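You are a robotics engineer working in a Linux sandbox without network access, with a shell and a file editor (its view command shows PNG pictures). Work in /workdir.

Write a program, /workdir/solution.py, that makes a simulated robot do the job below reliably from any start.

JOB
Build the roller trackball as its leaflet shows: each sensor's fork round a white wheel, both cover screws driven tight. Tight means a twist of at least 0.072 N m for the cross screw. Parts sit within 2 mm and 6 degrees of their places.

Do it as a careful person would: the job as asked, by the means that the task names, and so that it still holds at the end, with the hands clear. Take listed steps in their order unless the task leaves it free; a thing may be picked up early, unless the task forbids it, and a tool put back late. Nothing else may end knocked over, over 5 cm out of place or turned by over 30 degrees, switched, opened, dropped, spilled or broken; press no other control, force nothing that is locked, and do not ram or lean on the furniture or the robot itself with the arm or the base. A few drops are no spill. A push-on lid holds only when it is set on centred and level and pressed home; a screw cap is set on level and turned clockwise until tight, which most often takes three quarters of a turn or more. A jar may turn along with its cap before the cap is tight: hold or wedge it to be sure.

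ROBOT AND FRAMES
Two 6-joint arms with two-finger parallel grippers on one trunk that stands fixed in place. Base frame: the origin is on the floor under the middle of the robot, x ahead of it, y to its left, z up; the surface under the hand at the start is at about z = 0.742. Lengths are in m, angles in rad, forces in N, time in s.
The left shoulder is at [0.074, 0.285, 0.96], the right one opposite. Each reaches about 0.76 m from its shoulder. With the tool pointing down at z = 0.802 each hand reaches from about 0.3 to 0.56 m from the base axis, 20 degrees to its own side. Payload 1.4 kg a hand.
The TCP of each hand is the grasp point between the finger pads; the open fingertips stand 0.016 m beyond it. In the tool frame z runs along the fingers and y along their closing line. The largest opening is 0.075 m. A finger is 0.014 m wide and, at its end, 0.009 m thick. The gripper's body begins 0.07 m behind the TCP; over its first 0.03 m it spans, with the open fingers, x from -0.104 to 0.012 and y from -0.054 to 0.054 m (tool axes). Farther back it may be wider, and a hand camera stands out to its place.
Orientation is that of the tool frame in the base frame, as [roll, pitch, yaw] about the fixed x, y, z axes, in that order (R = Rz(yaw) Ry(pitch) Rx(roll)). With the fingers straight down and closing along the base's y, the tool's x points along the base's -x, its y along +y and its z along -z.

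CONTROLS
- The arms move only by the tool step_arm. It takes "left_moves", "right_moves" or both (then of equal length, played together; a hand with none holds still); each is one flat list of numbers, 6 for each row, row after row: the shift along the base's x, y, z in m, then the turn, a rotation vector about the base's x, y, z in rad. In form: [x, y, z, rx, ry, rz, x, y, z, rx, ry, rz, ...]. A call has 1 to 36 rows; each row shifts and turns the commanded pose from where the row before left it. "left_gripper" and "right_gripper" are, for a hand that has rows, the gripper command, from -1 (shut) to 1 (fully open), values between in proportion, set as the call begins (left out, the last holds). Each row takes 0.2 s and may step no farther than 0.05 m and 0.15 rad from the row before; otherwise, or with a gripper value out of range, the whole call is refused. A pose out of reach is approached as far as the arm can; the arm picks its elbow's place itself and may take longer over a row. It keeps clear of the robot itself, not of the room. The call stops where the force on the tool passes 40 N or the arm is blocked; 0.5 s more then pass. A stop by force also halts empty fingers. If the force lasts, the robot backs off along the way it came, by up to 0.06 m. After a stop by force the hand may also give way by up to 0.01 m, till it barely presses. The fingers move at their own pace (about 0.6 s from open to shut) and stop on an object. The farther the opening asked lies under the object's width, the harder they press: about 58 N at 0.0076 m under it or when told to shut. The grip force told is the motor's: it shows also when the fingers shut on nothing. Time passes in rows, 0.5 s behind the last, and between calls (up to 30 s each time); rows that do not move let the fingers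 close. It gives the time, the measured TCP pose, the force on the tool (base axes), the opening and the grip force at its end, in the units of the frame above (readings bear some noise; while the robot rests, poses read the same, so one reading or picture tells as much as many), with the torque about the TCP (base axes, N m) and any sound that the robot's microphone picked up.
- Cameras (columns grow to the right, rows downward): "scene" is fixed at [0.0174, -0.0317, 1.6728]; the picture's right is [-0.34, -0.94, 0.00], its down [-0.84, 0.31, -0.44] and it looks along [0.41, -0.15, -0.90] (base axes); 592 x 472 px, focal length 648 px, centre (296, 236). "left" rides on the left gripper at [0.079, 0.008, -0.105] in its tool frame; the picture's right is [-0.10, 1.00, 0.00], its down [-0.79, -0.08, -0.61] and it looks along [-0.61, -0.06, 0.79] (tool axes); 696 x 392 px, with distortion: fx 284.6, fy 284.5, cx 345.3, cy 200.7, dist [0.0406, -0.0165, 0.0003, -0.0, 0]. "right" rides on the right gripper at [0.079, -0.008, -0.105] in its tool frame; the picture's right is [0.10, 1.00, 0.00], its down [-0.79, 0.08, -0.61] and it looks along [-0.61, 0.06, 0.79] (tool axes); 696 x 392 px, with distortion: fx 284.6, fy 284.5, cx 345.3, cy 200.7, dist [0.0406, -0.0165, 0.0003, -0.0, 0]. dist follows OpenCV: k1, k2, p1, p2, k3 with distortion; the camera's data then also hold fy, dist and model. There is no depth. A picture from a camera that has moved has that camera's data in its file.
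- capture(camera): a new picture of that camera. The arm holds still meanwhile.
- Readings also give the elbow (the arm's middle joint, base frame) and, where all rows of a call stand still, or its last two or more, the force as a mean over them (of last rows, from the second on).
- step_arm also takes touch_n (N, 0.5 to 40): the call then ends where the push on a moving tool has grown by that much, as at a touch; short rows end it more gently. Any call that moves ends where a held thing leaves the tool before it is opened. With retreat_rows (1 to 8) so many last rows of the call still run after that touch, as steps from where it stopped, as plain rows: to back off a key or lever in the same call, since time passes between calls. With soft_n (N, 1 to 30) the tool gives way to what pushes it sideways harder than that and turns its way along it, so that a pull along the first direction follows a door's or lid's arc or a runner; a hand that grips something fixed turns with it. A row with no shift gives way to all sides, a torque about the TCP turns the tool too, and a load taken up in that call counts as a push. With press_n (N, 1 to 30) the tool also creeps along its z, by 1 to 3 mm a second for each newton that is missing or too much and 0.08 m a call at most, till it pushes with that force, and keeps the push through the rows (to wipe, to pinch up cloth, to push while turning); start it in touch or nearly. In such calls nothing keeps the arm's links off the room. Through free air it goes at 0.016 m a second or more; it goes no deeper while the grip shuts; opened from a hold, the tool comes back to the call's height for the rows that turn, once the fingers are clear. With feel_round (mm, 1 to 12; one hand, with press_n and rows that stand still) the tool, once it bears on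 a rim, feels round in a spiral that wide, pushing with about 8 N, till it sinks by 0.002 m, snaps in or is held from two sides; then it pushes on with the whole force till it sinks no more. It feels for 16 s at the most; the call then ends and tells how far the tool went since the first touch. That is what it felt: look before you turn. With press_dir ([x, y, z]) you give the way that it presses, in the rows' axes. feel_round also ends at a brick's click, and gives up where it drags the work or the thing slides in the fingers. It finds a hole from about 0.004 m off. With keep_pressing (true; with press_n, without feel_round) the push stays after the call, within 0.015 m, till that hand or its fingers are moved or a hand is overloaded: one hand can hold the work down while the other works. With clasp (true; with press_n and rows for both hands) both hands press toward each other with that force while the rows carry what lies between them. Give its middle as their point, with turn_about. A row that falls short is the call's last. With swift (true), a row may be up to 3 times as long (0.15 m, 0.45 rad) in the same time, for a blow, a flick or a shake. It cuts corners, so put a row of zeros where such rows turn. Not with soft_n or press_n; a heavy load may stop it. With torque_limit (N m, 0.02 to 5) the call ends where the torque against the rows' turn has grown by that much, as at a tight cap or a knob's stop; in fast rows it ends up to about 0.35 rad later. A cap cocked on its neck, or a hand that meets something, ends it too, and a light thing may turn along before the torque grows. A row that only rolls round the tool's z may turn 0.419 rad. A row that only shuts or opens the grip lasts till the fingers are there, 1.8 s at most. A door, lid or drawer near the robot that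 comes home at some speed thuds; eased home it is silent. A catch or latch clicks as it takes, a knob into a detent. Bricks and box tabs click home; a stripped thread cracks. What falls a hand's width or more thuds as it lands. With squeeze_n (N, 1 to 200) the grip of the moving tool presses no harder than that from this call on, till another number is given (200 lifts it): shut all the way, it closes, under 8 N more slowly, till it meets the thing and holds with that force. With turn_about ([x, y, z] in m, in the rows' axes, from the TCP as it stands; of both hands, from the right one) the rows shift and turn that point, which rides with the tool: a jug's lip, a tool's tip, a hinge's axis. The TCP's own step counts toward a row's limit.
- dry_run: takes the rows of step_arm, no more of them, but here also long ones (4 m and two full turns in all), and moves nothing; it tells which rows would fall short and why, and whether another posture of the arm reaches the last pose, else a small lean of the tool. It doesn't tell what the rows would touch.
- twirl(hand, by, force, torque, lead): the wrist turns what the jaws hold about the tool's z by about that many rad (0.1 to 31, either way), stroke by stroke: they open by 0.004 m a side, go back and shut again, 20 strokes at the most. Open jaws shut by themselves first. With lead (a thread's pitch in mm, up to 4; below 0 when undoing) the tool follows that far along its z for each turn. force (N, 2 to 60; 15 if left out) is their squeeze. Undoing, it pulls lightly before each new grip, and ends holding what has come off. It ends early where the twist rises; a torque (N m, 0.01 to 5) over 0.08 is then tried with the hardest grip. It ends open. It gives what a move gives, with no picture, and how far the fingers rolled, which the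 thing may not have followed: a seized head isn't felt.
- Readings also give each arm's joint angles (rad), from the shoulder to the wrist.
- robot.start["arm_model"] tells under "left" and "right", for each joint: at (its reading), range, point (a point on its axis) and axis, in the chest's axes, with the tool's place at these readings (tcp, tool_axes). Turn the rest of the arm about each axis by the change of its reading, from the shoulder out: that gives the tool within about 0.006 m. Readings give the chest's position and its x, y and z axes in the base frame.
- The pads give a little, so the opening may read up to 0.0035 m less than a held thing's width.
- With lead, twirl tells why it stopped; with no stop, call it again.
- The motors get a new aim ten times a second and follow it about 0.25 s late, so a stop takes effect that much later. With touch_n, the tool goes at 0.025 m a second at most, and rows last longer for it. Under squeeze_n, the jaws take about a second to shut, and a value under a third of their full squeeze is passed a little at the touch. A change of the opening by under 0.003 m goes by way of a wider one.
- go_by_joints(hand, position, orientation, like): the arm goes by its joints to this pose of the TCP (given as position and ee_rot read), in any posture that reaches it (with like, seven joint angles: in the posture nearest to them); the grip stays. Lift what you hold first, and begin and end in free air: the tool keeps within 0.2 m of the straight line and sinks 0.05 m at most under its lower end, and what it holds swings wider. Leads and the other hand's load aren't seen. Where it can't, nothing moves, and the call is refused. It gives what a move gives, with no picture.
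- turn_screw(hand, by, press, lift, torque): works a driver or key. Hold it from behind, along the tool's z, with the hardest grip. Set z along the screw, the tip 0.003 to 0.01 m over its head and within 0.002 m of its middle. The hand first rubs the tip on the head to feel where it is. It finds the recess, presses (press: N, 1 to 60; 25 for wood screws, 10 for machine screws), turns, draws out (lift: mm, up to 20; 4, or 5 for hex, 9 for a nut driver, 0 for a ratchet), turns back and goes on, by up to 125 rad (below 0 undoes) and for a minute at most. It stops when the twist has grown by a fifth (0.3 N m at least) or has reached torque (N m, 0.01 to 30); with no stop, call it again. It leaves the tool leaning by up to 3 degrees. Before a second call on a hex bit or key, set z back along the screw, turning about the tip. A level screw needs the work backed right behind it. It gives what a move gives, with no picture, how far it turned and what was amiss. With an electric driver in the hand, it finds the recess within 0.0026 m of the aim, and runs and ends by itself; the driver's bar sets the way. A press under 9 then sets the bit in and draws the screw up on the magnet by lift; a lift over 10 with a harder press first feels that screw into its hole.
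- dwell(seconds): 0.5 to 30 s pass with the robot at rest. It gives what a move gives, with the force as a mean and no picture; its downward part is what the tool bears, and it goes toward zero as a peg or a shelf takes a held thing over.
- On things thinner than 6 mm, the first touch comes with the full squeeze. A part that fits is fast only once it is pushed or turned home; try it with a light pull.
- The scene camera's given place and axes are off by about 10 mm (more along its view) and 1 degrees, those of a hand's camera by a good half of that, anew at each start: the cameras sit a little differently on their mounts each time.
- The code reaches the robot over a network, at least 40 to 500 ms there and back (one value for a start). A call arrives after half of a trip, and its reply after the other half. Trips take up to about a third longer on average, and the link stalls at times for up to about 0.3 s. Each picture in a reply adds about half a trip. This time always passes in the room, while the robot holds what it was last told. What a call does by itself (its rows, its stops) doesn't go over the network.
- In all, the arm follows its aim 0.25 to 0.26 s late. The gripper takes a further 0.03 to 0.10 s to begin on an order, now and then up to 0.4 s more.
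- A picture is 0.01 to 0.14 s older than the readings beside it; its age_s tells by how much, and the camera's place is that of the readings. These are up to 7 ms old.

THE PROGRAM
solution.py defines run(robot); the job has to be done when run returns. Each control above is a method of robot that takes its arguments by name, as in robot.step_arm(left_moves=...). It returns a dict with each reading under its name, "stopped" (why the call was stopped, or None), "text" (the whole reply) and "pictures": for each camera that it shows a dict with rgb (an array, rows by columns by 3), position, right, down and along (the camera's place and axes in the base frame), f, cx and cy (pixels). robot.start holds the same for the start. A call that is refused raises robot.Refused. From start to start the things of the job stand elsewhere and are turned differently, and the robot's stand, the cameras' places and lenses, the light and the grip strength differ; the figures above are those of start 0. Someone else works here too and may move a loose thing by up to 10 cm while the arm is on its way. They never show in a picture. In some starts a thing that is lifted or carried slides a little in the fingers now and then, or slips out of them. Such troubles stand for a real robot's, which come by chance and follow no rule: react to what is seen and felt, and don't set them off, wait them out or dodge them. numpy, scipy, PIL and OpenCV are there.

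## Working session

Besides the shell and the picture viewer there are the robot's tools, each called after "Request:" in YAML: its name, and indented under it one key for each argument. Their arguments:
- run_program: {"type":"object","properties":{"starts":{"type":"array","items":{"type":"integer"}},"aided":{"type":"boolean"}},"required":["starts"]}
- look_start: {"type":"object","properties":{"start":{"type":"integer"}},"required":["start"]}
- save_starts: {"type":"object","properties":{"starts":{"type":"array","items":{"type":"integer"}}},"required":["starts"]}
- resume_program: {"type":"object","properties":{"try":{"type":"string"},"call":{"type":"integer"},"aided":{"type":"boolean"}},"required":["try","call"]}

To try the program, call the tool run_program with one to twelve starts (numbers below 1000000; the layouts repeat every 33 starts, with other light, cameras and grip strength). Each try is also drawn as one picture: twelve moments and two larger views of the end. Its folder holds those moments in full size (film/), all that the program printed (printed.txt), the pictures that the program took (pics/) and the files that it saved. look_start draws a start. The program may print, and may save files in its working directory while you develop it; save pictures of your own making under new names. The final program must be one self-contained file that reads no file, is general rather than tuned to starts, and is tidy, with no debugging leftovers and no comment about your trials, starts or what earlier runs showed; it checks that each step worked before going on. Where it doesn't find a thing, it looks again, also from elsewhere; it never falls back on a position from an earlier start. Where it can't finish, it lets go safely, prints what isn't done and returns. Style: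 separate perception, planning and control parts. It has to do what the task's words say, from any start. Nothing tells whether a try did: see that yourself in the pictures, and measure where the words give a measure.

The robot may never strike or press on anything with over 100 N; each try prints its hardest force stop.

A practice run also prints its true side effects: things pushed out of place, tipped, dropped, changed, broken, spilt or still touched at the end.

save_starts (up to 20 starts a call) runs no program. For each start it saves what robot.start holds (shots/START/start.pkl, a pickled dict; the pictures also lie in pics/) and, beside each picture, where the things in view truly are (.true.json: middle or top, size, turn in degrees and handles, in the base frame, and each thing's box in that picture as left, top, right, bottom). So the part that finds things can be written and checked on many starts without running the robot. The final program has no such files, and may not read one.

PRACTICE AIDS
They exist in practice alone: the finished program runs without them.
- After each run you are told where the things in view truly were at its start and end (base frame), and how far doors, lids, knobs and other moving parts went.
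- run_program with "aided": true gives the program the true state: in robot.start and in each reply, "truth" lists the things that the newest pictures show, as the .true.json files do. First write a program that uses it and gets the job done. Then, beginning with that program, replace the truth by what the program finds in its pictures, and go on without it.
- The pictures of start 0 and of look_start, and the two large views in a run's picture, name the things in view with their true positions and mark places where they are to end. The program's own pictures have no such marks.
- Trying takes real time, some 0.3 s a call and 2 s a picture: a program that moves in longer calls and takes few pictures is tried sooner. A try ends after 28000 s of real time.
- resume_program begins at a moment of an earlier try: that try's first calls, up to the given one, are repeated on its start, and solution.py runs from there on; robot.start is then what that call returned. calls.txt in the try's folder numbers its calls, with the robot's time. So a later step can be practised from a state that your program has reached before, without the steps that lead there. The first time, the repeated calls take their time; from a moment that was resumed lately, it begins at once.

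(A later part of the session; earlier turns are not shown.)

```bash
cd /workdir && cat src/g_survey.py src/f_search.py
```

```text
def levelled(frame, lying=np.eye(4)):
    """The nearest pose at which a thing lies on the table in a given way."""
    frame = frame @ inverse(lying)
    return flat(*frame[:2, 3], yaw_of(frame)) @ lying


def resting_of(thing):
    """Of the ways in which a thing can lie, the one nearest to how it is turned."""
    lyings = [lying for lying, _ in RESTINGS.get(thing.shape, [(LYING_DRIVER if thing.shape is DRIVER else np.eye(4), 0)])]
    return max(lyings, key=lambda lying: lying[2, :3] @ thing.where()[2, :3]) if thing.shape is SENSOR else lyings[0]


def footprint(thing, margin):
    """The chart's cells under a thing, and within a margin round it."""
    outline = np.int32(CHART.cells(apply(thing.where(), thing.shape.corners)))[::-1].T.copy()
    return cv2.dilate(cv2.fillConvexPoly(np.zeros(CHART.size, np.uint8), cv2.convexHull(outline), 1), CHART.disc(margin)) > 0


def large_patches(mask, area):
    _, labels, stats, _ = cv2.connectedComponentsWithStats(np.uint8(mask))
    return (labels > 0) & (stats[labels, cv2.CC_STAT_AREA] * CHART.cell ** 2 > area)


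class Survey:
    """Finds the things of the job in views from high up, and charts whatever else is in the way."""

    PROPOSED = np.diag(np.square([5 * MM, 5 * MM, 1 * MM, 0.2 * DEG, 0.5 * DEG, 4 * DEG]))
    LEVEL = np.array([2 * MM, 2 * MM, 2 * MM, 2 * DEG, 2 * DEG, 5 * DEG])
    LEANING = np.array([4 * MM, 4 * MM, 5 * MM, 10 * DEG, 10 * DEG, 5 * DEG])

    def __init__(self, world):
        self.world, self.views = world, []
        self.heights, self.margins = np.zeros(CHART.size), np.ones(CHART.size)
        self.bare = np.zeros(CHART.size, bool)
        self.wall = -0.44

    def landmarks(self):
        """The large things that lie on the table, or should."""
        return [thing for thing in self.world.things.values() if thing.carrier is None and thing.shape in LARGE]

    def take_in(self, views):
        """Works through a new set of views."""
        self.views = views
        groups = {hand: list(own) for hand, own in itertools.groupby(views, lambda view: view.hand)}
        for hand, own in groups.items():
            if hand.mount_spread is None:
                hand.gain = white_balance(own)
                for view in own:
                    view.picture.rebalance(hand.gain)
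                    hand.calibrate(view.picture)
                    del view.open
        unseen = set(self.landmarks())
        for (least, things), (hand, own) in itertools.product(((0.62, self.landmarks()), (0.47, unseen)), groups.items()):
            if not hand.anchored:
                self.orient(own)
            for view in own if things or not hand.anchored else ():
                self.world.age(view)
                unseen -= {thing for thing in list(things if hand.anchored else self.landmarks()) if self.sight(view, thing, least)}
        for thing in set(self.landmarks()) - unseen:
            thing.lost = False
            if thing.shape is COVER:
                self.find_holes(thing, views)

    def orient(self, views):
        """Takes, as a first guess at an arm's errors, those that make its pictures agree best in colour with the things found."""
        hand, things = views[0].hand, [thing for thing in self.landmarks() if thing in self.world.slots]
        chance, mean, spread = np.random.default_rng(0), hand.errors[:6].copy(), np.diag(Hand.LASTING ** 2)
        for _ in range(10 if things else 0):
            tries = chance.multivariate_normal(mean, spread, 500)
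            merits = -0.01 * np.sum((tries / Hand.LASTING) ** 2, axis=1)
            for view in views:
                moves = view.camera() @ np.linalg.inv(hand.chain.tool_at(view.read + tries) @ hand.mount)
                merits += sum(agreement(view, thing.shape, moves @ thing.where()) for thing in things)
            best = tries[np.argsort(-merits)[:50]]
            mean, spread = best.mean(0), 1.5 * np.cov(best.T)
        hand.errors[:6] = mean

    def find_holes(self, cover, views):
        """Turns the believed cover by a right angle if the views are darker where its holes would then be."""
        around = np.array(list(itertools.product(np.arange(-3, 3.1) * MM, np.arange(-3, 3.1) * MM, [0])))

        def shade(angle):
            holes = apply(cover.where() @ turn(z=angle), np.c_[SCREW_HOLES, (23.1, 23.1)] * MM)
            shades = [view.picture.sample(view.picture.project(apply(inverse(view.camera()), hole + around * scale))[None]).mean(-1)
                      for view in views for hole in holes[view.shows(holes)] for scale in (1, 3)]
            return np.median([near.min() / np.median(wide) for near, wide in zip(shades[::2], shades[1::2])] or [0.7])

        if shade(np.pi / 2) < shade(0):
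            self.world.turn_over(cover, np.pi / 2)

    def sight(self, view, thing, least):
        """Looks for a large thing where it is believed to be, then all over the picture."""
        world, known = self.world, thing in self.world.slots
        if known:
            doubt = world.doubt(view, thing)
            if view.shows(apply(thing.where(), thing.shape.points)).mean() < 0.3 and not thing.lost:
                return False
            if np.diag(doubt)[:2].max() < (9 * MM) ** 2 and world.observe(view, thing, least=least - 0.08):
                return True
        lying = LYING_DRIVER if thing.shape is DRIVER else np.eye(4)
        trials = [Thing(thing.name, thing.shape, frame) for frame in propose_large(view, thing.shape, lying)]
        fits = [world.match(view, trial, world.doubt(view, trial) + self.PROPOSED) for trial in trials]
        if not fits:
            return False
        fit, trial = max(zip(fits, trials), key=lambda entry: entry[0].share * np.sqrt(entry[0].count))
        for _ in range(2):
            if 0.3 < fit.share < 0.7:
                fit = max(fit, world.match(view, trial, world.doubt(view, trial) + 2 * self.PROPOSED, fit.frame, 5), key=lambda fit: fit.count)
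        if fit.share < least or fit.count < 130:
            return False
        frame = view.camera() @ fit.frame
        if known and thing.shape is COVER and abs(wrap(yaw_of(frame) - yaw_of(thing.frame))) > 0.8:
            frame = frame @ turn(z=np.pi / 2 * np.round((yaw_of(thing.frame) - yaw_of(frame)) / (np.pi / 2)))
        step = step_of(inverse(thing.frame) @ frame) if known else None
        if not known or step @ np.linalg.solve(doubt + self.PROPOSED, step) > 25:
            thing.frame = levelled(frame, lying)
            world.set_down(thing, 0.05)
        return world.observe(view, thing, inverse(view.camera()) @ frame, least - 0.08) is not None

    def unexplained(self, view, tint=None):
        """A picture's classes of colour, without the pixels in which known things (or their pieces of a tint) show."""
        return np.where(silhouette(view.picture, self.world.bodies(view), 4, tint), np.uint8(UNSEEN), view.tints)

    def blobs(self, tint, height, areas):
        """Places where the views agree on a blob of one colour that no known thing explains, the surest first."""
        sightings, charts = [], []
        for view in self.views:
            tints = self.unexplained(view, tint)
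            sightings += propose_small(view, tints, tint, height, areas)
            charts.append(chart_of(view, tints, height))
        ranked = []
        while sightings:
            gaps = np.linalg.norm(np.array(sightings)[:, None] - sightings, axis=2)
            gaps = gaps[(gaps < 12 * MM).sum(1).argmax()]
            place = np.median(np.array(sightings)[gaps < 12 * MM], 0)
            open_views = sum(chart[CHART.cells(place)] != UNSEEN for chart in charts)
            ranked.append(((gaps < 12 * MM).sum() / (open_views + 1.5), place))
            sightings = [sighting for sighting, gap in zip(sightings, gaps) if gap > 20 * MM]
        return [place for merit, place in sorted(ranked, key=lambda entry: -entry[0]) if merit > 0.12]

    def recognise(self, views, thing, place, hints):
        """Finds a part near a place in the newest of some close views; returns whether it is not yet sure how it lies."""
        (merit, level, fit), *rivals = self.identify(views, thing, place, hints)
        view, frame = views[-1], views[-1].camera() @ fit.frame
        if merit < 0.74:
            thing.lost = True
            return False
        confirmed = not thing.lost and are_alike(thing.shape, frame, thing.frame)
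        if not confirmed:
            thing.frame = levelled(frame, RESTINGS[thing.shape][0][0]) if level else frame
            self.world.set_down(thing, level=level)
        self.world.observe(view, thing, pose(fit.frame[:3, 3], (inverse(view.camera()) @ thing.frame)[:3, :3]) if confirmed else fit.frame, 0.3)
        return not (confirmed or level or thing.shape is BALL) or any(
            rival > merit - 0.12 and not are_alike(thing.shape, other.frame, fit.frame) for rival, _, other in rivals)

    def identify(self, views, thing, place, hints):
        """The likeliest poses of a part near a place, the best first: merit, whether it lies as usual, and fit in the last view."""
        world, shape, cameras = self.world, thing.shape, np.array([view.camera() for view in views])
        charts = [np.where(silhouette(view.picture, [body for body in world.bodies(view, thing) if body[0] not in LARGE], 1),
                           np.uint8(UNSEEN), view.tints) for view in views]

        def sketch_at(frames, reach):
            """The mean likeness near a pose for each view, and the poses at which it is found."""
            scores, frames = zip(*(likeness(view, tints, shape, inverse(camera) @ frame, reach)
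                                   for view, tints, camera, frame in zip(views, charts, cameras, frames)))
            return np.mean(scores), cameras @ frames

        def best_of(tries):
            return max((sketch_at(frames, 4) for frames in tries), key=lambda entry: entry[0])[1]

        def set_on(floor, frames):
            """The poses moved along their lines of sight until the part's lowest point is at a height."""
            corners = apply(frames, shape.corners)
            sights = corners.mean(1) - cameras[:, :3, 3]
            return np.array([pose(sight * (floor - lowest) / sight[2]) for sight, lowest in zip(sights, corners[..., 2].min(1))]) @ frames

        floor, trials = world.floor_for(thing, place), []
        sketches = [(index > 0, *sketch_at([flat(*place[:2], yaw * DEG, floor) @ lying] * len(views), 70))
                    for index, (lying, yaws) in enumerate(RESTINGS[shape]) for yaw in range(0, yaws, 10)]
        for rare, _, frames in sorted(sketches, key=lambda entry: 0.06 * entry[0] - entry[1]):
            if len(trials) < 7 and all(np.linalg.norm(gap_between(trial[2][0], frames[0])[3:]) > 0.25 for trial in trials):
                floor = world.floor_for(thing, apply(frames[-1], shape.corners).mean(0))
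                level = not rare and floor < TABLE + MM
                frames = best_of(set_on(floor + height * MM, frames) for height in ((0,) if level else (0, -5, 5, 10)))
                trials.append((rare, level, best_of(frames @ turn(*frames[0, 2, :3] * yaw * DEG) for yaw in (0, -2, 2, -4, 4))))
        found = []
        for rare, level, frames in trials + [(False, False, [hint] * len(views)) for hint in hints]:
            merits, fits = zip(*(self.judge(view, tints, Thing(thing.name, shape, frame), level)
                                 for view, tints, frame in zip(views, charts, frames)))
            middles = apply(cameras @ np.array([fit.frame for fit in fits]), shape.corners).mean(1)
            discord = np.clip(np.linalg.norm(middles[0] - middles[-1]) / (80 * MM) - 0.1, 0, 0.2)
            found.append((np.mean(merits) - 0.06 * rare - discord, level, fits[-1]))
        return sorted(found, key=lambda entry: -entry[0])

    def judge(self, view, tints, trial, level):
        """The merit, by colours and edges, of the best fit near a part's pose; and that fit."""
        spread = self.world.doubt(view, trial) + in_own_axes(trial.frame, self.LEVEL if level else self.LEANING)
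        fits = [self.world.match(view, trial, spread, inverse(view.camera()) @ trial.frame, reach) for reach in (0, 3)]
        return max(((min(likeness(view, tints, trial.shape, fit.frame)[0] + 0.3 * min(fit.share, 1.1), 0.3 + 1.2 * fit.share), fit)
                    for fit in fits), key=lambda entry: entry[0])

    def chart(self):
        """Charts the bare table, how high the things may be that hide the rest of it, and the wall at its right end."""
        bare, busy = np.zeros(CHART.size, bool), np.zeros(CHART.size, bool)
        for view in self.views:
            chart = chart_of(view, self.unexplained(view), 0)
            bare |= cv2.morphologyEx(np.uint8(chart == BARE), cv2.MORPH_OPEN, CHART.disc(9 * MM)) > 0
            busy |= chart > BARE
        for thing in [thing for thing in self.world.present() if thing.carrier is None]:
            bare |= footprint(thing, 12 * MM)
        far = CHART.places(np.indices(CHART.size).transpose(1, 2, 0))[..., 0] > 0.62
        bare &= ~far | large_patches(bare, 0.01)
        hidden = np.uint8((busy | far) & ~bare & (np.cumsum(bare, 0) > 8))
        solid = cv2.morphologyEx(hidden, cv2.MORPH_OPEN, CHART.disc(12 * MM))
        signs = large_patches(solid & far, 0.02)
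        for row in range(len(signs) - 2, 0, -1):
            signs[row] |= signs[row + 1] & (solid[row] > 0)
        # The tall signs at the back lean away; anything else may have upright sides and sharp corners.
        boxes = cv2.dilate(solid & ~signs, CHART.disc(6 * MM)) & hidden
        self.margins = cv2.distanceTransform(1 - boxes, cv2.DIST_L2, 5) * CHART.cell
        depth = np.maximum(cv2.distanceTransform(solid | boxes, cv2.DIST_L2, 5), np.cumsum(signs, 0)) * CHART.cell
        self.heights = np.minimum(np.maximum(np.minimum(6 * depth, 0.04), 2.75 * depth), 0.27)
        middle = bare[slice(*CHART.cells([(0.3, 0), (0.5, 0)])[0])]
        self.bare, self.wall = bare, CHART.places((0, np.median(middle.argmax(1))))[1]


UNSEEN, BARE, DARK, PALE, BLUE, GREEN, RED, OTHER = range(8)
TINTS = dict(grey=DARK, black=DARK, ring=DARK, rubber=DARK, chrome=DARK, cream=PALE, white=PALE, blue=BLUE,
             handle=BLUE, green=GREEN, red=RED)
AGREEMENT = np.maximum(np.eye(8), 0.1)
AGREEMENT[BARE, BARE + 1:] = AGREEMENT[BARE + 1:, BARE] = -0.3
AGREEMENT[:, UNSEEN] = 0.2
# From close by: how each class that is seen suits the one expected; round a small thing there may be shadows and other things.
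CLOSE_TINTS = dict(black=DARK, zinc=DARK, green=GREEN, red=RED, seal=RED)
LIKENESS = {tint: np.float32(row) for tint, row in {
    BARE: (0, 1, 0.6, 0.5, 1, -1, 0, 0.5), DARK: (0, -0.3, 1, 0.3, 0, -1, 0.3, 0), GREEN: (0, -1, -1, -1, -1, 1, -1, 0.3),
    RED: (0, -1, 0.2, -0.3, -1, -1, 1, 0), OTHER: (0, -0.3, 1, 1, -0.5, -1, 0.6, 1)}.items()}


class Grid:
    """Square cells over the part of the table that the arms can reach."""

    CORNER = np.array([0.05, -0.68])

    def __init__(self, cell):
        self.cell = cell
        self.size = (round(0.78 / cell), round(1.3 / cell))

    def places(self, cells):
        return self.CORNER + (np.asarray(cells) + 0.5) * self.cell

    def cells(self, places):
        index = ((np.asarray(places)[..., :2] - self.CORNER) / self.cell).astype(int)
        return np.clip(index[..., 0], 0, self.size[0] - 1), np.clip(index[..., 1], 0, self.size[1] - 1)

    def disc(self, radius):
        return cv2.getStructuringElement(cv2.MORPH_ELLIPSE, (2 * round(radius / self.cell) + 1,) * 2)


CHART = Grid(3 * MM)


def silhouette(picture, bodies, margin, tint=None):
    """The pixels that bodies (shape, pose in the camera's frame) cover, or only their pieces of one tint."""
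    mask = np.zeros((picture.height, picture.width), np.uint8)
    for shape, frame in bodies:
        for points, material in shape.pieces:
            points = apply(frame, points * MM)
            points = points[points[:, 2] > 0.01]
            if len(points) > 2 and tint in (None, TINTS.get(material)):
                pixels = np.clip(picture.project(points), -2000, 2000).round().astype(np.int32)
                cv2.fillConvexPoly(mask, cv2.convexHull(pixels), 1)
    return cv2.dilate(mask, np.ones((2 * margin + 1,) * 2, np.uint8)) > 0


def chart_of(view, image, height):
    """An image redrawn from above, as if all that it shows lay at one height over the table."""
    places = CHART.places(np.indices(CHART.size).reshape(2, -1).T)
    points = np.c_[places, np.full(len(places), TABLE + height)]
    camera = view.camera()
    local = apply(inverse(camera), points)
    pixels = view.picture.project(local)
    steep = np.linalg.norm(places - camera[:2, 3], axis=1) < 2.0 * (camera[2, 3] - TABLE)
    pixels[~steep | (local[:, 2] < 0.5 * np.linalg.norm(local, axis=1))] = -1
    return cv2.remap(image, pixels.reshape(*CHART.size, 2).astype(np.float32), None, cv2.INTER_NEAREST)


def open_pixels(view):
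    """A mask of the pixels that the camera's own hand leaves free."""
    mask = silhouette(view.picture, [(view.jaws, inverse(view.hand.mount))], 5)
    rows = np.flatnonzero(mask.mean(1) > 0.45)
    mask[rows[0] if len(rows) else -40:] = True
    return np.uint8(~mask)


def work_area(view):
    """The colours that a picture shows in the middle of the table."""
    rgb = chart_of(view, view.picture.rgb * view.open[..., None], 0)
    rows, columns = CHART.cells([(0.22, -0.5), (0.5, 0.3)])
    rgb = rgb[slice(*rows), slice(*columns)]
    return rgb[rgb.min(2) > 0.15]


def white_balance(views):
    """The gains that give the commonest colour in a camera's pictures the table's tint."""
    rgb = np.vstack([work_area(view) for view in views]) / COLOURS["table"]
    tint = np.log(rgb[:, [0, 2]] / rgb[:, 1:2])
    counts, reds, blues = np.histogram2d(*tint.T, bins=60, range=[(-0.3, 0.3)] * 2)
    red, blue = np.unravel_index(cv2.GaussianBlur(counts, (0, 0), 2).argmax(), counts.shape)
    usual = tint[np.linalg.norm(tint - [reds[red], blues[blue]], axis=1) < 0.06].mean(0)
    return np.exp([-usual[0], 0, -usual[1]])


def tints_of(view):
    """Sorts the pixels of a picture from high up into a few classes of colour."""
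    rgb = work_area(view) / COLOURS["table"]
    plain = rgb[np.abs(np.log(rgb / rgb[:, 1:2])).max(1) < 0.05, 1]
    table = COLOURS["table"] * (np.percentile(plain, 60) if len(plain) > 50 else 1.0)
    level = np.log(cv2.GaussianBlur(view.picture.rgb, (0, 0), 0.7) / table + 0.15)
    light, red, blue = level[..., 1], level[..., 0] - level[..., 1], level[..., 2] - level[..., 1]
    tints = np.select([view.open == 0, red > 0.55, (red < -0.18) & (blue < -0.15), (blue > 0.13) & (red < -0.06),
                       (red > 0.07) & (blue > -0.35) & (light > np.where(blue < -0.09, -0.5, 0.15)),
                       light < -0.8, np.abs(blue) > 0.16,
                       red > 0.04 + 0.04 * np.clip(light + 0.4, 0, 0.5)],
                      [UNSEEN, RED, GREEN, BLUE, PALE, DARK, OTHER, DARK], BARE)
    return tints.astype(np.uint8)


@functools.lru_cache(maxsize=None)
def sketch(shape):
    """A shape from above: points on it and round it, their classes of colour, and their weights."""
    low, high = shape.corners.min(0) - 14 * MM, shape.corners.max(0) + 14 * MM
    places = np.array(list(itertools.product(*(np.arange(low[k], high[k], 3.5 * MM) for k in (0, 1)))))
    depth, piece, _ = shape.cast(50 * UP, unit(np.c_[places, np.full(len(places), -50)]))
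    tints = np.array([TINTS.get(shape.materials[index], OTHER) if index >= 0 else BARE for index in piece])
    heights = 50 - depth[piece >= 0]
    gaps, nearest = cKDTree(places[piece >= 0]).query(places)
    keep = (tints != OTHER) & ((piece >= 0) | ((gaps > 6 * MM) & (gaps < 13 * MM)))
    weights = np.bincount(tints[keep])[tints[keep]] ** -0.5
    return np.c_[places, heights[nearest]][keep], tints[keep], weights / weights.sum()


def agreement(view, shape, frames):
    """How well a picture's colours agree with a shape at each of some poses."""
    points, expected, weights = sketch(shape)
    local = apply(inverse(view.camera()) @ np.array(frames), points)
    seen = cv2.remap(view.tints, view.picture.project(local).astype(np.float32), None, cv2.INTER_NEAREST)
    return AGREEMENT[expected, seen] @ weights


def propose_large(view, shape, lying):
    """Poses at which a large shape's colours agree with the picture, the best first."""
    points, expected, weights = sketch(shape)
    chart = chart_of(view, view.tints, apply(lying, points)[:, 2].mean())
    layers = {tint: cv2.blur(np.float32(AGREEMENT[tint, chart]), (3, 3))[::2, ::2] for tint in set(expected)}
    half = int(np.linalg.norm(points[:, :2], axis=1).max() / (2 * CHART.cell)) + 1
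    yaws, scores = np.arange(0, 360, 7.5) * DEG, []
    for yaw in yaws:
        cells = np.rint(apply(turn(z=yaw), points)[:, :2] / (2 * CHART.cell)).astype(int) + half
        scores.append(0)
        for tint, layer in layers.items():
            kernel = np.zeros((2 * half + 1,) * 2, np.float32)
            np.add.at(kernel, tuple(cells[expected == tint].T), weights[expected == tint])
            scores[-1] = scores[-1] + cv2.filter2D(layer, -1, kernel, borderType=cv2.BORDER_CONSTANT)
    scores, found = np.array(scores), []
    floor = max(0.42, 0.75 * scores.max())
    while len(found) < 4 and scores.max() > floor:
        index, row, column = np.unravel_index(scores.argmax(), scores.shape)
        scores[np.abs(wrap(yaws - yaws[index])) < 0.7, max(row - 10, 0):row + 11, max(column - 10, 0):column + 11] = 0
        frame = flat(*CHART.places((2 * row, 2 * column)), yaws[index])
        for step in (5, 5, 2.5, 2.5):
            tries = [frame @ spot(x, y, 0, 0.7 * yaw) for x, y, yaw in itertools.product((0, -step, step), repeat=3)]
            frame = tries[agreement(view, shape, np.array(tries) @ lying).argmax()]
        found.append(frame @ lying)
    return found


def propose_small(view, tints, tint, height, areas):
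    """Places, at a height over the table, of the blobs of one colour and of a fitting area."""
    _, _, stats, middles = cv2.connectedComponentsWithStats(cv2.dilate(np.uint8(tints == tint), np.ones((2, 2))))
    camera, found = view.camera(), []
    for (_, _, width, tall, area), middle in zip(stats[1:], middles[1:]):
        local = view.picture.rays(middle - 0.5)[0]
        ray = camera[:3, :3] @ local
        reach = (TABLE + height - camera[2, 3]) / min(ray[2], -1e-3)
        size = area * (reach / view.picture.focal[0]) ** 2 * local[2] ** 3
        if ray[2] < -0.42 and areas[0] < size / MM ** 2 < areas[1] and area > 0.3 * max(width, tall) ** 2:
            found.append(camera[:3, 3] + reach * ray)
    return found




def portrait(picture, shape, frame):
    """How a shape, at a pose in the camera's frame, should look: a patch's corner, its classes of colour and their weights."""
    corners = np.clip(picture.project(apply(frame, shape.corners)), -50, 750)
    corner = corners.min(0).astype(int) - 5
    size = corners.max(0).astype(int) + 7 - corner
    rays = picture.rays(np.indices(size).T + corner)
    piece = shape.cast(inverse(frame)[:3, 3], rays @ frame[:3, :3])[1].reshape(size[::-1])
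    tints = np.array([CLOSE_TINTS.get(material, OTHER) for material in shape.materials] + [BARE])[piece]
    near = cv2.dilate(np.uint8(piece >= 0), np.ones((9, 9))) > 0
    weights = near * (np.bincount(tints[near], minlength=8)[tints] + 1.0) ** -0.5
    return corner, tints, np.float32(weights / max(weights.sum(), 1e-9))


def likeness(view, tints, shape, frame, reach=0):
    """How well a small shape agrees with a picture's classes of colour at best, within some pixels of a pose, and where."""
    corner, expected, weights = portrait(view.picture, shape, frame)
    rows, columns = np.float32(np.indices(np.add(expected.shape, 2 * reach)) + corner[::-1, None, None] - reach)
    seen = cv2.remap(tints, columns, rows, cv2.INTER_NEAREST)
    scores = sum(cv2.matchTemplate(LIKENESS[tint][seen], weights * (expected == tint), cv2.TM_CCORR) for tint in np.unique(expected))
    slide = np.array(np.unravel_index(scores.argmax(), scores.shape))[::-1] - reach
    middle, up = apply(frame, shape.corners).mean(0), view.camera()[2, :3]
    ray = view.picture.rays(view.picture.project(middle) + slide)[0]
    return scores.max(), pose(ray * (middle @ up) / (ray @ up) - middle) @ frame


def are_alike(shape, first, second):
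    """Whether a shape fills much the same space at two poses, apart from a shift."""
    first, second = (corners - corners.mean(0) for corners in (apply(first, shape.corners), apply(second, shape.corners)))
    return cKDTree(first).query(second)[0].max() < 0.085 * np.ptp(shape.corners, axis=0).max()
```

```bash
cd /workdir && cat dev/harness.py dev/views.py dev/showfit.py dev/build.sh dev/trailer.py tmp/pics.py tmp/tru.py
```

```text
"""Dev wrapper: logs replies and fits, checkpoints each step, resumes from a checkpoint."""
import sys,pickle,time,traceback,io,numpy as np,os,cv2
def dump(g,obj,f):
    shapes={id(v):k for k,v in g.items() if isinstance(v,g['Shape'])}
    class P(pickle.Pickler):
        def persistent_id(s,o):
            if isinstance(o,g['Shape']) and id(o) in shapes: return 'g:'+shapes[id(o)]
            if isinstance(o,type) and g.get(o.__name__) is o and o.__module__==g['Shape'].__module__: return 'g:'+o.__name__
            if isinstance(o,Tap): return 'robot'
            if isinstance(o,(g['View'],g['Picture'])): return 'none'
    P(f,protocol=4).dump(obj)
def load(g,f,robot=None):
    class U(pickle.Unpickler):
        def persistent_load(s,k): return robot if k=='robot' else None if k=='none' else g[k[2:]]
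    job=U(f).load()
    if hasattr(job,'survey'):
        st=pickle.load(open('/workdir/shots/0/start.pkl','rb'))
        for n,h in job.world.hands.items(): h.first_picture=g['Picture'](st['pictures'][n])
    if hasattr(job,'survey') and not hasattr(job,'surveys'):   # a checkpoint from before run 038
        job.surveys=1;S=job.survey;C=g['CHART']
        S.wall=C.places((0,np.median(S.bare[slice(*C.cells([(0.3,0),(0.5,0)])[0])].argmax(1))))[1]
        if 'driver' in job.things: job.things['screwdriver']=job.things.pop('driver');job.things['screwdriver'].name='screwdriver'
        for t in job.things.values():
            t.lost=getattr(t,'lost',False)
            if t.carrier is job.things.get('housing'): t.seat=t.frame
    if hasattr(job,'survey'):
        for t in [*job.things.values()]:
            if t.grip is not None and not hasattr(t.grip,'short'): t.grip.play=t.grip.short=0
        if getattr(job,'driver_grip',None) is not None: job.driver_grip.play=job.driver_grip.short=0
    if hasattr(job,'survey'):
        for h in job.world.hands.values(): h.anchored=h.anchored or job.surveys>0
    if hasattr(job,'survey') and not hasattr(job.survey,'margins'): job.survey.margins=np.ones(job.survey.bare.shape)
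    if hasattr(job,'survey'): job.robot=robot;job.planner.barred=getattr(job.planner,'barred',[])
    return job
class Tap:
    def __init__(s,robot,calls=0): s.robot=robot;s.start=robot.start;s.Refused=robot.Refused;s.calls=calls;s.log=[];s.pics=0;s.t=0;s.t0=time.time();s.limit=4800
    def __getattr__(s,n):
        def f(**k):
            if time.time()-s.t0>s.limit: raise RuntimeError('dev time limit')
            r=getattr(s.robot,n)(**k);s.calls+=1;s.t=r.get('time',s.t)
            kept=r
            if n=='capture':
                s.pics+=1;os.makedirs('cap',exist_ok=True);kept=dict(r,pictures={})
                for cam,p in r['pictures'].items():
                    f=os.path.abspath(f'cap/{s.calls}.png');cv2.imwrite(f,p['rgb'][...,::-1]);kept['pictures'][cam]=dict(p,rgb=f'cap/{s.calls}.png')
            s.log.append((s.calls,n,k,kept))
            if n=='dry_run':
                if 'fall short' in r['text']: say(f"  #{s.calls} DRY "+r['text'][:r['text'].find('row')]+r['text'][r['text'].find('('):][:70])
            elif any('out of reach' in x for x in r): say(f"#{s.calls} SHORT",[r[x] for x in r if 'out of reach' in x])
            elif n not in('capture','step_arm') or r.get('stopped'): say(f"#{s.calls} {n}: {r.get('stopped')} "+str({a:b for a,b in r.items() if not a.startswith(('left_','right_','chest')) and a not in('text','pictures','stopped','truth')})[:500])
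            return r
        return f
OUT=[]
def say(*a): OUT.append(' '.join(map(str,a)));open('trace.txt','a').write(OUT[-1]+'\n')
def watch(g,tap,fits):
    np.set_printoptions(precision=1,suppress=True,linewidth=200);MM=1e-3;DEG=np.pi/180
    def six(v): return '['+' '.join(f'{x:.1f}' for x in v/np.array([MM]*3+[DEG]*3))+']'
    g['six']=six;g['say']=say
    shown=[]
    def pr(*a):
        say(f'!! #{tap.calls}',*a);shown.append(1);len(shown)<7 and print(f'#{tap.calls}',' '.join(map(str,a))[:130])
        if sys.exc_info()[0]: say('   in '+' > '.join(f.name for f in traceback.extract_tb(sys.exc_info()[2])[1:] if f.name not in('f','<lambda>')))
    g['print']=pr
    W=g['World'];A=g['Arm'];H=g['Handler']
    def wrap(C,n,after,before=None):
        o=getattr(C,n);o=getattr(o,'orig',o)
        def f(*a,**k):
            b=before(*a,**k) if before else None
            try: r=o(*a,**k)
            except Exception:
                if n in('check_held','check_seats'): after(None,b,*a,**k)
                raise
            after(r,b,*a,**k);return r
        f.orig=o;setattr(C,n,f)
    last={};recent=[]
    def m(r,b,s,view,thing,spread,start=None,reach=3):
        recent.append(r);back=g['inverse'](view.camera());last.update(fit=r,guess=back@thing.where(),bodies=s.bodies(view,thing),up=back[:3,2],spread=spread)
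    wrap(W,'match',m)
    def note(kind):
        def f(r,b,s,view,thing,*a,**k):
            F=last['fit'];c=getattr(view,'call',0)
            say(f"  #{c} {kind} {thing.name} {'ok' if r else 'FAIL'} {F.share:.2f} n{F.count:.0f} {six(g['step_of'](g['inverse'](last['guess'])@F.frame))}")
            keep(view,thing,F.frame)
        return f
    def keep(view,thing,frame):
            fits.append(dict(call=getattr(view,'call',0),name=thing.name,shape=thing.shape,frame=frame,guess=last['guess'],spread=last['spread'],up=last['up'],bodies=[(x if x.materials[0]!='finger' else ('jaws',float(np.abs(x.pieces[0][0][:,1]).min()*2+.1)),y) for x,y in last['bodies']],gain=view.hand.gain,hand=view.hand.name))
    def side(r,b,s,view,thing):
        d=g['step_of'](g['inverse'](b[1])@g['inverse'](s.things['housing'].where())@thing.where())
        say(f"  #{view.call} SIDE {thing.name} {'ok' if r else 'FAIL'} in tool {six(g['step_of'](b[2]@thing.frame@g['inverse'](b[0])@g['inverse'](b[2])))} vs housing {six(d)}")
    wrap(W,'cross_check',side,lambda s,view,thing:(thing.frame,g['inverse'](s.things['housing'].where())@thing.where(),g['spot'](0,0,-11)))
    def seats(r,b,s,arms,parts):
        n=2*len(arms)*len(parts);say('  seats '+' '.join(p.name for p in parts)+': '+' | '.join(f'{x.share:.2f} n{x.count:.0f}' for x in recent[-n:]))
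    wrap(H,'check_seats',seats)
    wrap(W,'observe',note('obs'));wrap(W,'inspect',note('ins'))
    def held(r,b,s,view,thing,*a,**k):
        d=g['step_of'](b[1]@thing.frame@g['inverse'](b[0])@g['inverse'](b[1]));say(f"  #{view.call} held {thing.name} "+' | '.join(f'{x.share:.2f} n{x.count:.0f}' for x in (recent[-2:] if thing.shape is not g['SCREW'] else [max(recent[-21:],key=lambda f:f.count)]))+(f' -> {six(d)}' if np.abs(d).max()>1e-9 else ''));keep(view,thing,g['inverse'](view.camera())@thing.where())
    wrap(H,'check_held',held,lambda s,view,thing,*a,**k:(thing.frame,g['spot'](0,0,-11)))
    wrap(A,'view',lambda r,b,s:setattr(r,'call',tap.calls))
    def fo(r,b,s,path,push=0.,opening=None):
        e=g['gap_between'](s.chain.tool_at(path[-1]),s.hand.where());say(f"  #{tap.calls} {s.name[0]} move{len(path)}{' push' if push else ''} err {six(e)} at {s.hand.where()[:3,3]/MM}")
    wrap(A,'follow',fo)
    wrap(A,'set_jaws',lambda r,b,s,o,**k:say(f"  #{tap.calls} jaws {o} -> {s.hand.opening/MM:.1f} {tap.log[-1][3].get(s.name+'_finger_force')}N"))
    def rel(s,arm,thing,carrier): 
        if carrier is not None: say(f"  release {thing.name} at {six(g['step_of'](g['inverse'](carrier.where())@thing.where()))}")
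    wrap(H,'release',lambda *a,**k:0,rel)
    wrap(H,'take',lambda *a,**k:0,lambda s,hand,thing,grip,*a,**k:say(f"  take {thing.name} {hand.name} tool z {(thing.where()@grip.frame)[:3,2].round(2).tolist()} x {(thing.where()@grip.frame)[:3,0].round(2).tolist()}"))
    S=g['Screwing']
    def st(r,b,s):
        L=[x for x in tap.log if x[0]>b[0]];T=[t for t in L[-1][3].get('truth',[]) if 'screw' in t['name'] and 'driver' not in t['name']]
        say(f"  #{tap.calls} STROKE {r} aimed {b[1]/MM} "+' '.join(sent[b[2]:])+f" head {s.screw.frame[:3,3]/MM} open {s.arm.hand.opening/MM:.1f} "+str([(t['centre'][2],t['yaw']) for t in T]))
        cur.clear()
    sent=[];cur=[]
    wrap(S,'stroke',st,lambda s:(cur.append(s),(tap.calls,s.offset(),len(sent)))[1])
    wrap(A,'send',lambda r,b,s,c,**k:sent.append(f"{(c[-1][5]-s.hand.read[5])*1e3:.0f}"+str(cur[0].offset()/MM).replace('  ',' ')) if cur else 0)
    wrap(g['Survey'],'identify',lambda r,b,s,views,thing,place,*a:say(f'  #{views[-1].call} identify {place/MM} {thing.name} x{len(views)} '+' | '.join(f'{m:.2f} {"L" if l else "-"} e{f.share:.2f} '+six(g['step_of'](views[-1].camera()@f.frame)) for m,l,f in r[:2])))
def dropper(g,tap,drops):
    """Practice only: lets go of the first thing of a kind part-way through a carry."""
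    todo=[drops[k] for k in drops if os.getcwd().endswith('start%d'%k)];A=g['Arm'];o=A.follow
    def follow(s,path,push=0.,opening=None):
        t=s.held()
        if todo and t and todo[0][0] in s.name+':'+t.name+'.' and len(path)>10 and sys._getframe(1).f_code.co_name=='travel':
            o(s,path[:int(len(path)*todo.pop()[1])]);s.set_jaws(t.grip.opening+0.01);s.set_jaws(0)
            raise g['Trouble']('PRACTICE DROP of '+t.name+' at '+str((t.where()[:3,3]*1e3).round()))
        return o(s,path,push,opening)
    follow.orig=getattr(o,'orig',o);A.follow=follow
def run(g,robot,resume=None,stop=99,extra=None,skip=(),drops={}):
    t0=time.time();fits=[];first=0;i=-1;name=''
    if resume:
        calls=int(os.path.basename(resume).split('_')[2][:-4]);first=int(os.path.basename(resume).split('_')[1])
        tap=Tap(robot,calls);job=load(g,open(resume,'rb'),tap);job.survey.views=[]
    else: tap=Tap(robot);job=g['Job'](tap)
    watch(g,tap,fits);dropper(g,tap,drops)
    try:
        for i,(name,step) in enumerate(job.steps()):
            if i<first or i in skip: continue
            with open(f'ck_{i}_{tap.calls}.pkl','wb') as f: dump(g,job,f)
            if i>=stop: break
            say(f'== {i} {name} (call {tap.calls}, t {tap.t:.0f}, real {time.time()-t0:.0f})')
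            if not job.attempt(name,step):
                with open('stuck.pkl','wb') as f: dump(g,job,f)
                job.give_up();raise RuntimeError('gave up')
        else:
            with open(f'ck_{max(i+1,first)}_{tap.calls}.pkl','wb') as f: dump(g,job,f)
        if extra: exec(open(extra).read(),dict(g,job=job,tap=tap))
        print(f'reached the end: {tap.calls} calls, {tap.pics} pictures, t {tap.t:.0f}, real {time.time()-t0:.0f}')
    except Exception as e:
        say(traceback.format_exc());print('FAILED in',i,name,repr(e)[:200],'call',tap.calls)
    finally:
        with open('end.pkl','wb') as f: dump(g,job,f)
        with open('fits.pkl','wb') as f: dump(g,fits,f)
        pickle.dump(([{k:v for k,v in tap.start.items()}],tap.log),open('log.pkl','wb'))
"""Rebuild a View of a past run: v=view_at(run,call) with a job loaded from the nearest checkpoint"""
import sys;sys.path.insert(0,'/workdir/dev')
from lib import *
import harness,re
_L={}
def logof(run):
    if run not in _L:
        _L.clear();_L[run]=pickle.load(open(f'/workdir/runs/{run}/log.pkl','rb'))[1]
    return _L[run]
def loadjob(run,name): return harness.load(globals(),open(f'/workdir/runs/{run}/{name}','rb'))
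def cks(run): return sorted((int(os.path.basename(f).split('_')[2][:-4]),os.path.basename(f)) for f in glob.glob(f'/workdir/runs/{run}/ck_*.pkl'))
def view_at(run,call,job):
    L=logof(run)
    last=[r for c,n,k,r in L if c<=call and 'right_position' in r][-1]
    for h in job.world.hands.values(): h.note(last)
    r=[r for c,n,k,r in L if c==call][0];(name,d),=r['pictures'].items()
    hand=job.world.hands[name];d=dict(d,rgb=cv2.imread(f'/workdir/runs/{run}/'+d['rgb'])[...,::-1])
    v=View(hand,Picture(d,hand.gain));v.call=call;v.truth=r.get('truth',[]);return v
PAL=np.array([(0,0,0),(200,200,200),(60,60,60),(255,255,255),(255,80,0),(0,200,0),(0,0,255),(0,200,255)],np.uint8)
def crop(im,px,r=60): 
    px=np.clip(np.rint(px).astype(int),0,[695,391]);return cv2.copyMakeBorder(im,r,r,r,r,0)[px[1]:px[1]+2*r,px[0]:px[0]+2*r]
def rgb8(v): return (255*np.clip(v.picture.rgb[...,::-1],0,1)**.7).astype(np.uint8)
def sheet(ims,cols=6,out='/workdir/tmp/v.png'):
    ims=list(ims)
    while len(ims)%cols: ims.append(ims[0]*0)
    cv2.imwrite(out,np.vstack([np.hstack(ims[i:i+cols]) for i in range(0,len(ims),cols)]))
def idents(run):
    return [(int(l.split()[0][1:]),np.array([float(x) for x in re.search(r'\[(.*)\]',l).group(1).split()])*MM,float(l.split()[-2])) for l in open(f'/workdir/runs/{run}/trace.txt') if ' identify ' in l]
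"""usage: showfit.py run name call,call,... [scale]: draws fits of a run"""
import sys;sys.path.insert(0,'/workdir/dev')
from lib import *
import harness
def loadrun(run):
    g=globals();F=harness.load(g,open(f'/workdir/runs/{run}/fits.pkl','rb'));S,L=pickle.load(open(f'/workdir/runs/{run}/log.pkl','rb'))
    P={c:r['pictures'] for c,n,k,r in L if n=='capture'}
    def pic(f):
        d=dict(P[f['call']][f['hand']]);d['rgb']=cv2.imread(f'/workdir/runs/{run}/'+d['rgb'])[...,::-1] if isinstance(d['rgb'],str) else cv2.imdecode(d['rgb'],1);return Picture(d,f['gain'])
    def bodies(f): return [(jaws(round(x[1]*2)/2) if isinstance(x,tuple) else x,y) for x,y in f['bodies']]
    return F,pic,bodies,L
def show(run,sel,scale=5,out='/workdir/tmp/v.png',pad=14,cols=4,plain=False):
    F,pic,bodies,L=loadrun(run);ims=[]
    for name,c in sel:
        for f in F:
            if f['call']==c and f['name'].startswith(name):
                p=pic(f);px=p.project(apply(f['frame'],f['shape'].corners));roi=[*np.maximum(px.min(0)-pad,0).astype(int),*(px.max(0)+pad).astype(int)]
                s=min(scale,420/max(roi[2]-roi[0],roi[3]-roi[1]))
                for n in ((0,1) if plain else (1,)):
                    im=draw(p,[(f['shape'],f['frame'],f['up'])]+bodies(f),s,roi,show=n) if n else cv2.resize((255*np.clip(p.rgb[roi[1]:roi[3],roi[0]:roi[2],::-1],0,1)**.7).astype(np.uint8),None,fx=s,fy=s,interpolation=cv2.INTER_CUBIC)
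                    cv2.putText(im,f'#{c}',(2,14),0,.5,(0,255,255),1);ims.append(im)
                break
    h=max(i.shape[0] for i in ims);w=max(i.shape[1] for i in ims);cols=min(cols,len(ims));rows=-(-len(ims)//cols);M=np.zeros((rows*h,cols*w,3),np.uint8)
    for k,i in enumerate(ims): M[k//cols*h:k//cols*h+i.shape[0],k%cols*w:k%cols*w+i.shape[1]]=i
    cv2.imwrite(out,M)
if __name__=='__main__':
    show(sys.argv[1],[(sys.argv[2],int(c)) for c in sys.argv[3].split(',')],plain=len(sys.argv)>4)
#!/bin/bash
# usage: dev/build.sh 'dict(resume=...,stop=...)'   (no argument: dev build from the start)
cd /workdir; cat src/[a-y]_*.py dev/trailer.py > solution.py; echo "_DEV = ${1:-dict()}" >> solution.py; python -m py_compile solution.py && python -m pyflakes solution.py 2>/dev/null | grep -v "import" | head


# ---- development only ----
import sys as _sys
_sys.path.insert(0, "/workdir/dev")
import harness as _harness
def run(robot):
    _harness.run(globals(), robot, **_DEV)
import sys,pickle,cv2,numpy as np
run=sys.argv[1];cs=[int(c) for c in sys.argv[2].split(',')];sc=float(sys.argv[3]) if len(sys.argv)>3 else 1
roi=[int(v) for v in sys.argv[4].split(',')] if len(sys.argv)>4 else None
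S,L=pickle.load(open(f'/workdir/runs/{run}/log.pkl','rb'));ims=[]
for c,n,k,r in L:
    if c in cs and n=='capture':
        for p in r['pictures'].values():
            im=cv2.imread(f'/workdir/runs/{run}/'+p['rgb']) if isinstance(p['rgb'],str) else cv2.imdecode(p['rgb'],1)[...,::-1]
            if roi: im=im[roi[1]:roi[3],roi[0]:roi[2]]
            im=cv2.resize((255*(im/255.)**.75).astype(np.uint8),None,fx=sc,fy=sc,interpolation=cv2.INTER_CUBIC);cv2.putText(im,f'#{c}',(2,14),0,.5,(0,255,255),1);ims.append(im)
h=max(i.shape[0] for i in ims);w=max(i.shape[1] for i in ims);cols=max(1,min(len(ims),1500//w));rows=-(-len(ims)//cols);M=np.zeros((rows*h,cols*w,3),np.uint8)
for k,i in enumerate(ims): M[k//cols*h:k//cols*h+i.shape[0],k%cols*w:k%cols*w+i.shape[1]]=i
cv2.imwrite('/workdir/tmp/v.png',M)
import sys,pickle
# run name-part calls
S,L=pickle.load(open(f'/workdir/runs/{sys.argv[1]}/log.pkl','rb'));cs=[int(c) for c in sys.argv[3].split(',')]
for c,n,k,r in L:
    if c in cs:
        print(c,[{a:b for a,b in t.items() if a not in('name','box','boxes','pictures')} for t in r.get('truth',[]) if sys.argv[2] in t['name']])
```

```bash
cd /workdir && for s in 166 177 173 167 168 170; do echo "=== $s"; grep -n -A1 '^!!' runs/047_start$s/trace.txt | grep -v '^--' | cut -c1-150 | head -14; done
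```

```text
=== 166
57:!! #58 place the housing: the housing is not where it was expected
58-   in place_housing > lay_down > locate
316:!! #227 fit the sensors: the encoder roller 2 is not where it was expected
317-   in fit_sensors > check_seats
331:!! #235 fit the sensors: there is no room or reach to move the encoder roller 2
332-   in fit_sensors > fit_all > fit_one_of > regrip > feasible
333:!! #235 fit the sensors: there is no room or reach to move the encoder roller 2
334-   in fit_sensors > fit_all > fit_one_of > regrip > feasible
336:!! #237 fit the sensors: there is no room or reach to move the encoder roller 2
337-   in fit_sensors > fit_all > fit_one_of > regrip > feasible
338:!! #237 fit the sensors: there is no room or reach to move the encoder roller 2
339-   in fit_sensors > fit_all > fit_one_of > regrip > feasible
340:!! #237 fit the sensors: there is no room or reach to move the encoder roller 2
341-   in fit_sensors > fit_all > fit_one_of > regrip > feasible
=== 177
309:!! #219 fit the sensors: the encoder roller 2 is not where it was expected
310-   in fit_sensors > check_seats
500:!! #344 put the screws in: PRACTICE DROP of screw 1 at [ 328. -156.  845.]
501-   in fit_all > fit_one_of > run > travel > follow
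548:!! #387 put the screws in: no place to regrip the screw 1
549-   in fit_all > fit_one_of > regrip > relay
550:!! #387 put the screws in: no place to regrip the screw 1
551-   in fit_all > fit_one_of > regrip > relay
553:!! #389 put the screws in: no place to regrip the screw 1
554-   in fit_all > fit_one_of > regrip > relay
555:!! #389 put the screws in: no place to regrip the screw 1
556-   in fit_all > fit_one_of > regrip > relay
557:!! #389 put the screws in: no place to regrip the screw 1
558-   in fit_all > fit_one_of > regrip > relay
=== 173
333:!! #233 fit the sensors: the sensor 2 is not where it was expected
334-   in fit_sensors > check_seats
407:!! #287 fit the sensors: cannot find the sensor 2
408-   in recover > find_parts
458:!! #329 fit the sensors: cannot find the sensor 2
459-   in recover > find_parts
533:!! #385 fit the sensors: cannot find the sensor 2
534-   in recover > find_parts
598:!! #439 fit the sensors: cannot find the sensor 2
599-   in recover > find_parts
658:!! #485 fit the sensors: cannot find the sensor 2
659-   in recover > find_parts
715:!! #530 fit the sensors: cannot find the sensor 2
716-   in recover > find_parts
=== 167
87:!! #74 fit the encoder rollers: PRACTICE DROP of encoder roller 2 at [407. -72. 791.]
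88-   in fit_all > fit_one_of > run > travel > follow
536:!! #365 put the cover on: the housing is not where it was expected
537-   in close > fit_all > fit_one_of > run > enter > align > watch_housing
603:!! #415 put the cover on: the cover is not where it was expected
604-   in close > fit_all > fit_one_of > run > check_seats
=== 168
49:!! #45 place the housing: the sensor 2 is not where it was expected
50-   in place_housing > regrip > take > locate
235:!! #188 fit the idler roller: PRACTICE DROP of idler roller at [329.  10. 790.]
236-   in fit_all > fit_one_of > run > travel > follow
283:!! #234 fit the idler roller: cannot find the idler roller
284-   in recover > find_parts
341:!! #283 fit the idler roller: cannot find the idler roller
342-   in recover > find_parts
402:!! #339 fit the idler roller: cannot find the idler roller
403-   in recover > find_parts
452:!! #385 fit the idler roller: cannot find the idler roller
453-   in recover > find_parts
512:!! #438 fit the idler roller: cannot find the idler roller
513-   in recover > find_parts
=== 170
206:!! #151 fit the sensors: PRACTICE DROP of sensor 2 at [394. -65. 811.]
207-   in fit_sensors > fit_all > fit_one_of > run > travel > follow
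229:!! #163 fit the sensors: the sensor 1 is not where it was expected
230-   in fit_sensors > fit_all > fit_one_of > take > locate
348:!! #251 fit the sensors: there is no room or reach to move the sensor 2
349-   in fit_sensors > fit_all > fit_one_of > feasible
412:!! #307 fit the sensors: there is no room or reach to move the sensor 2
413-   in fit_sensors > fit_all > fit_one_of > feasible
738:!! #547 drive the screws tight: the right hand does not see the screwdriver where it is offered
739-   in drive_screws > pass_over
748:!! #558 drive the screws tight: the right hand does not see the screwdriver where it is offered
749-   in drive_screws > pass_over
758:!! #569 drive the screws tight: the right hand does not see the screwdriver where it is offered
759-   in drive_screws > pass_over
```

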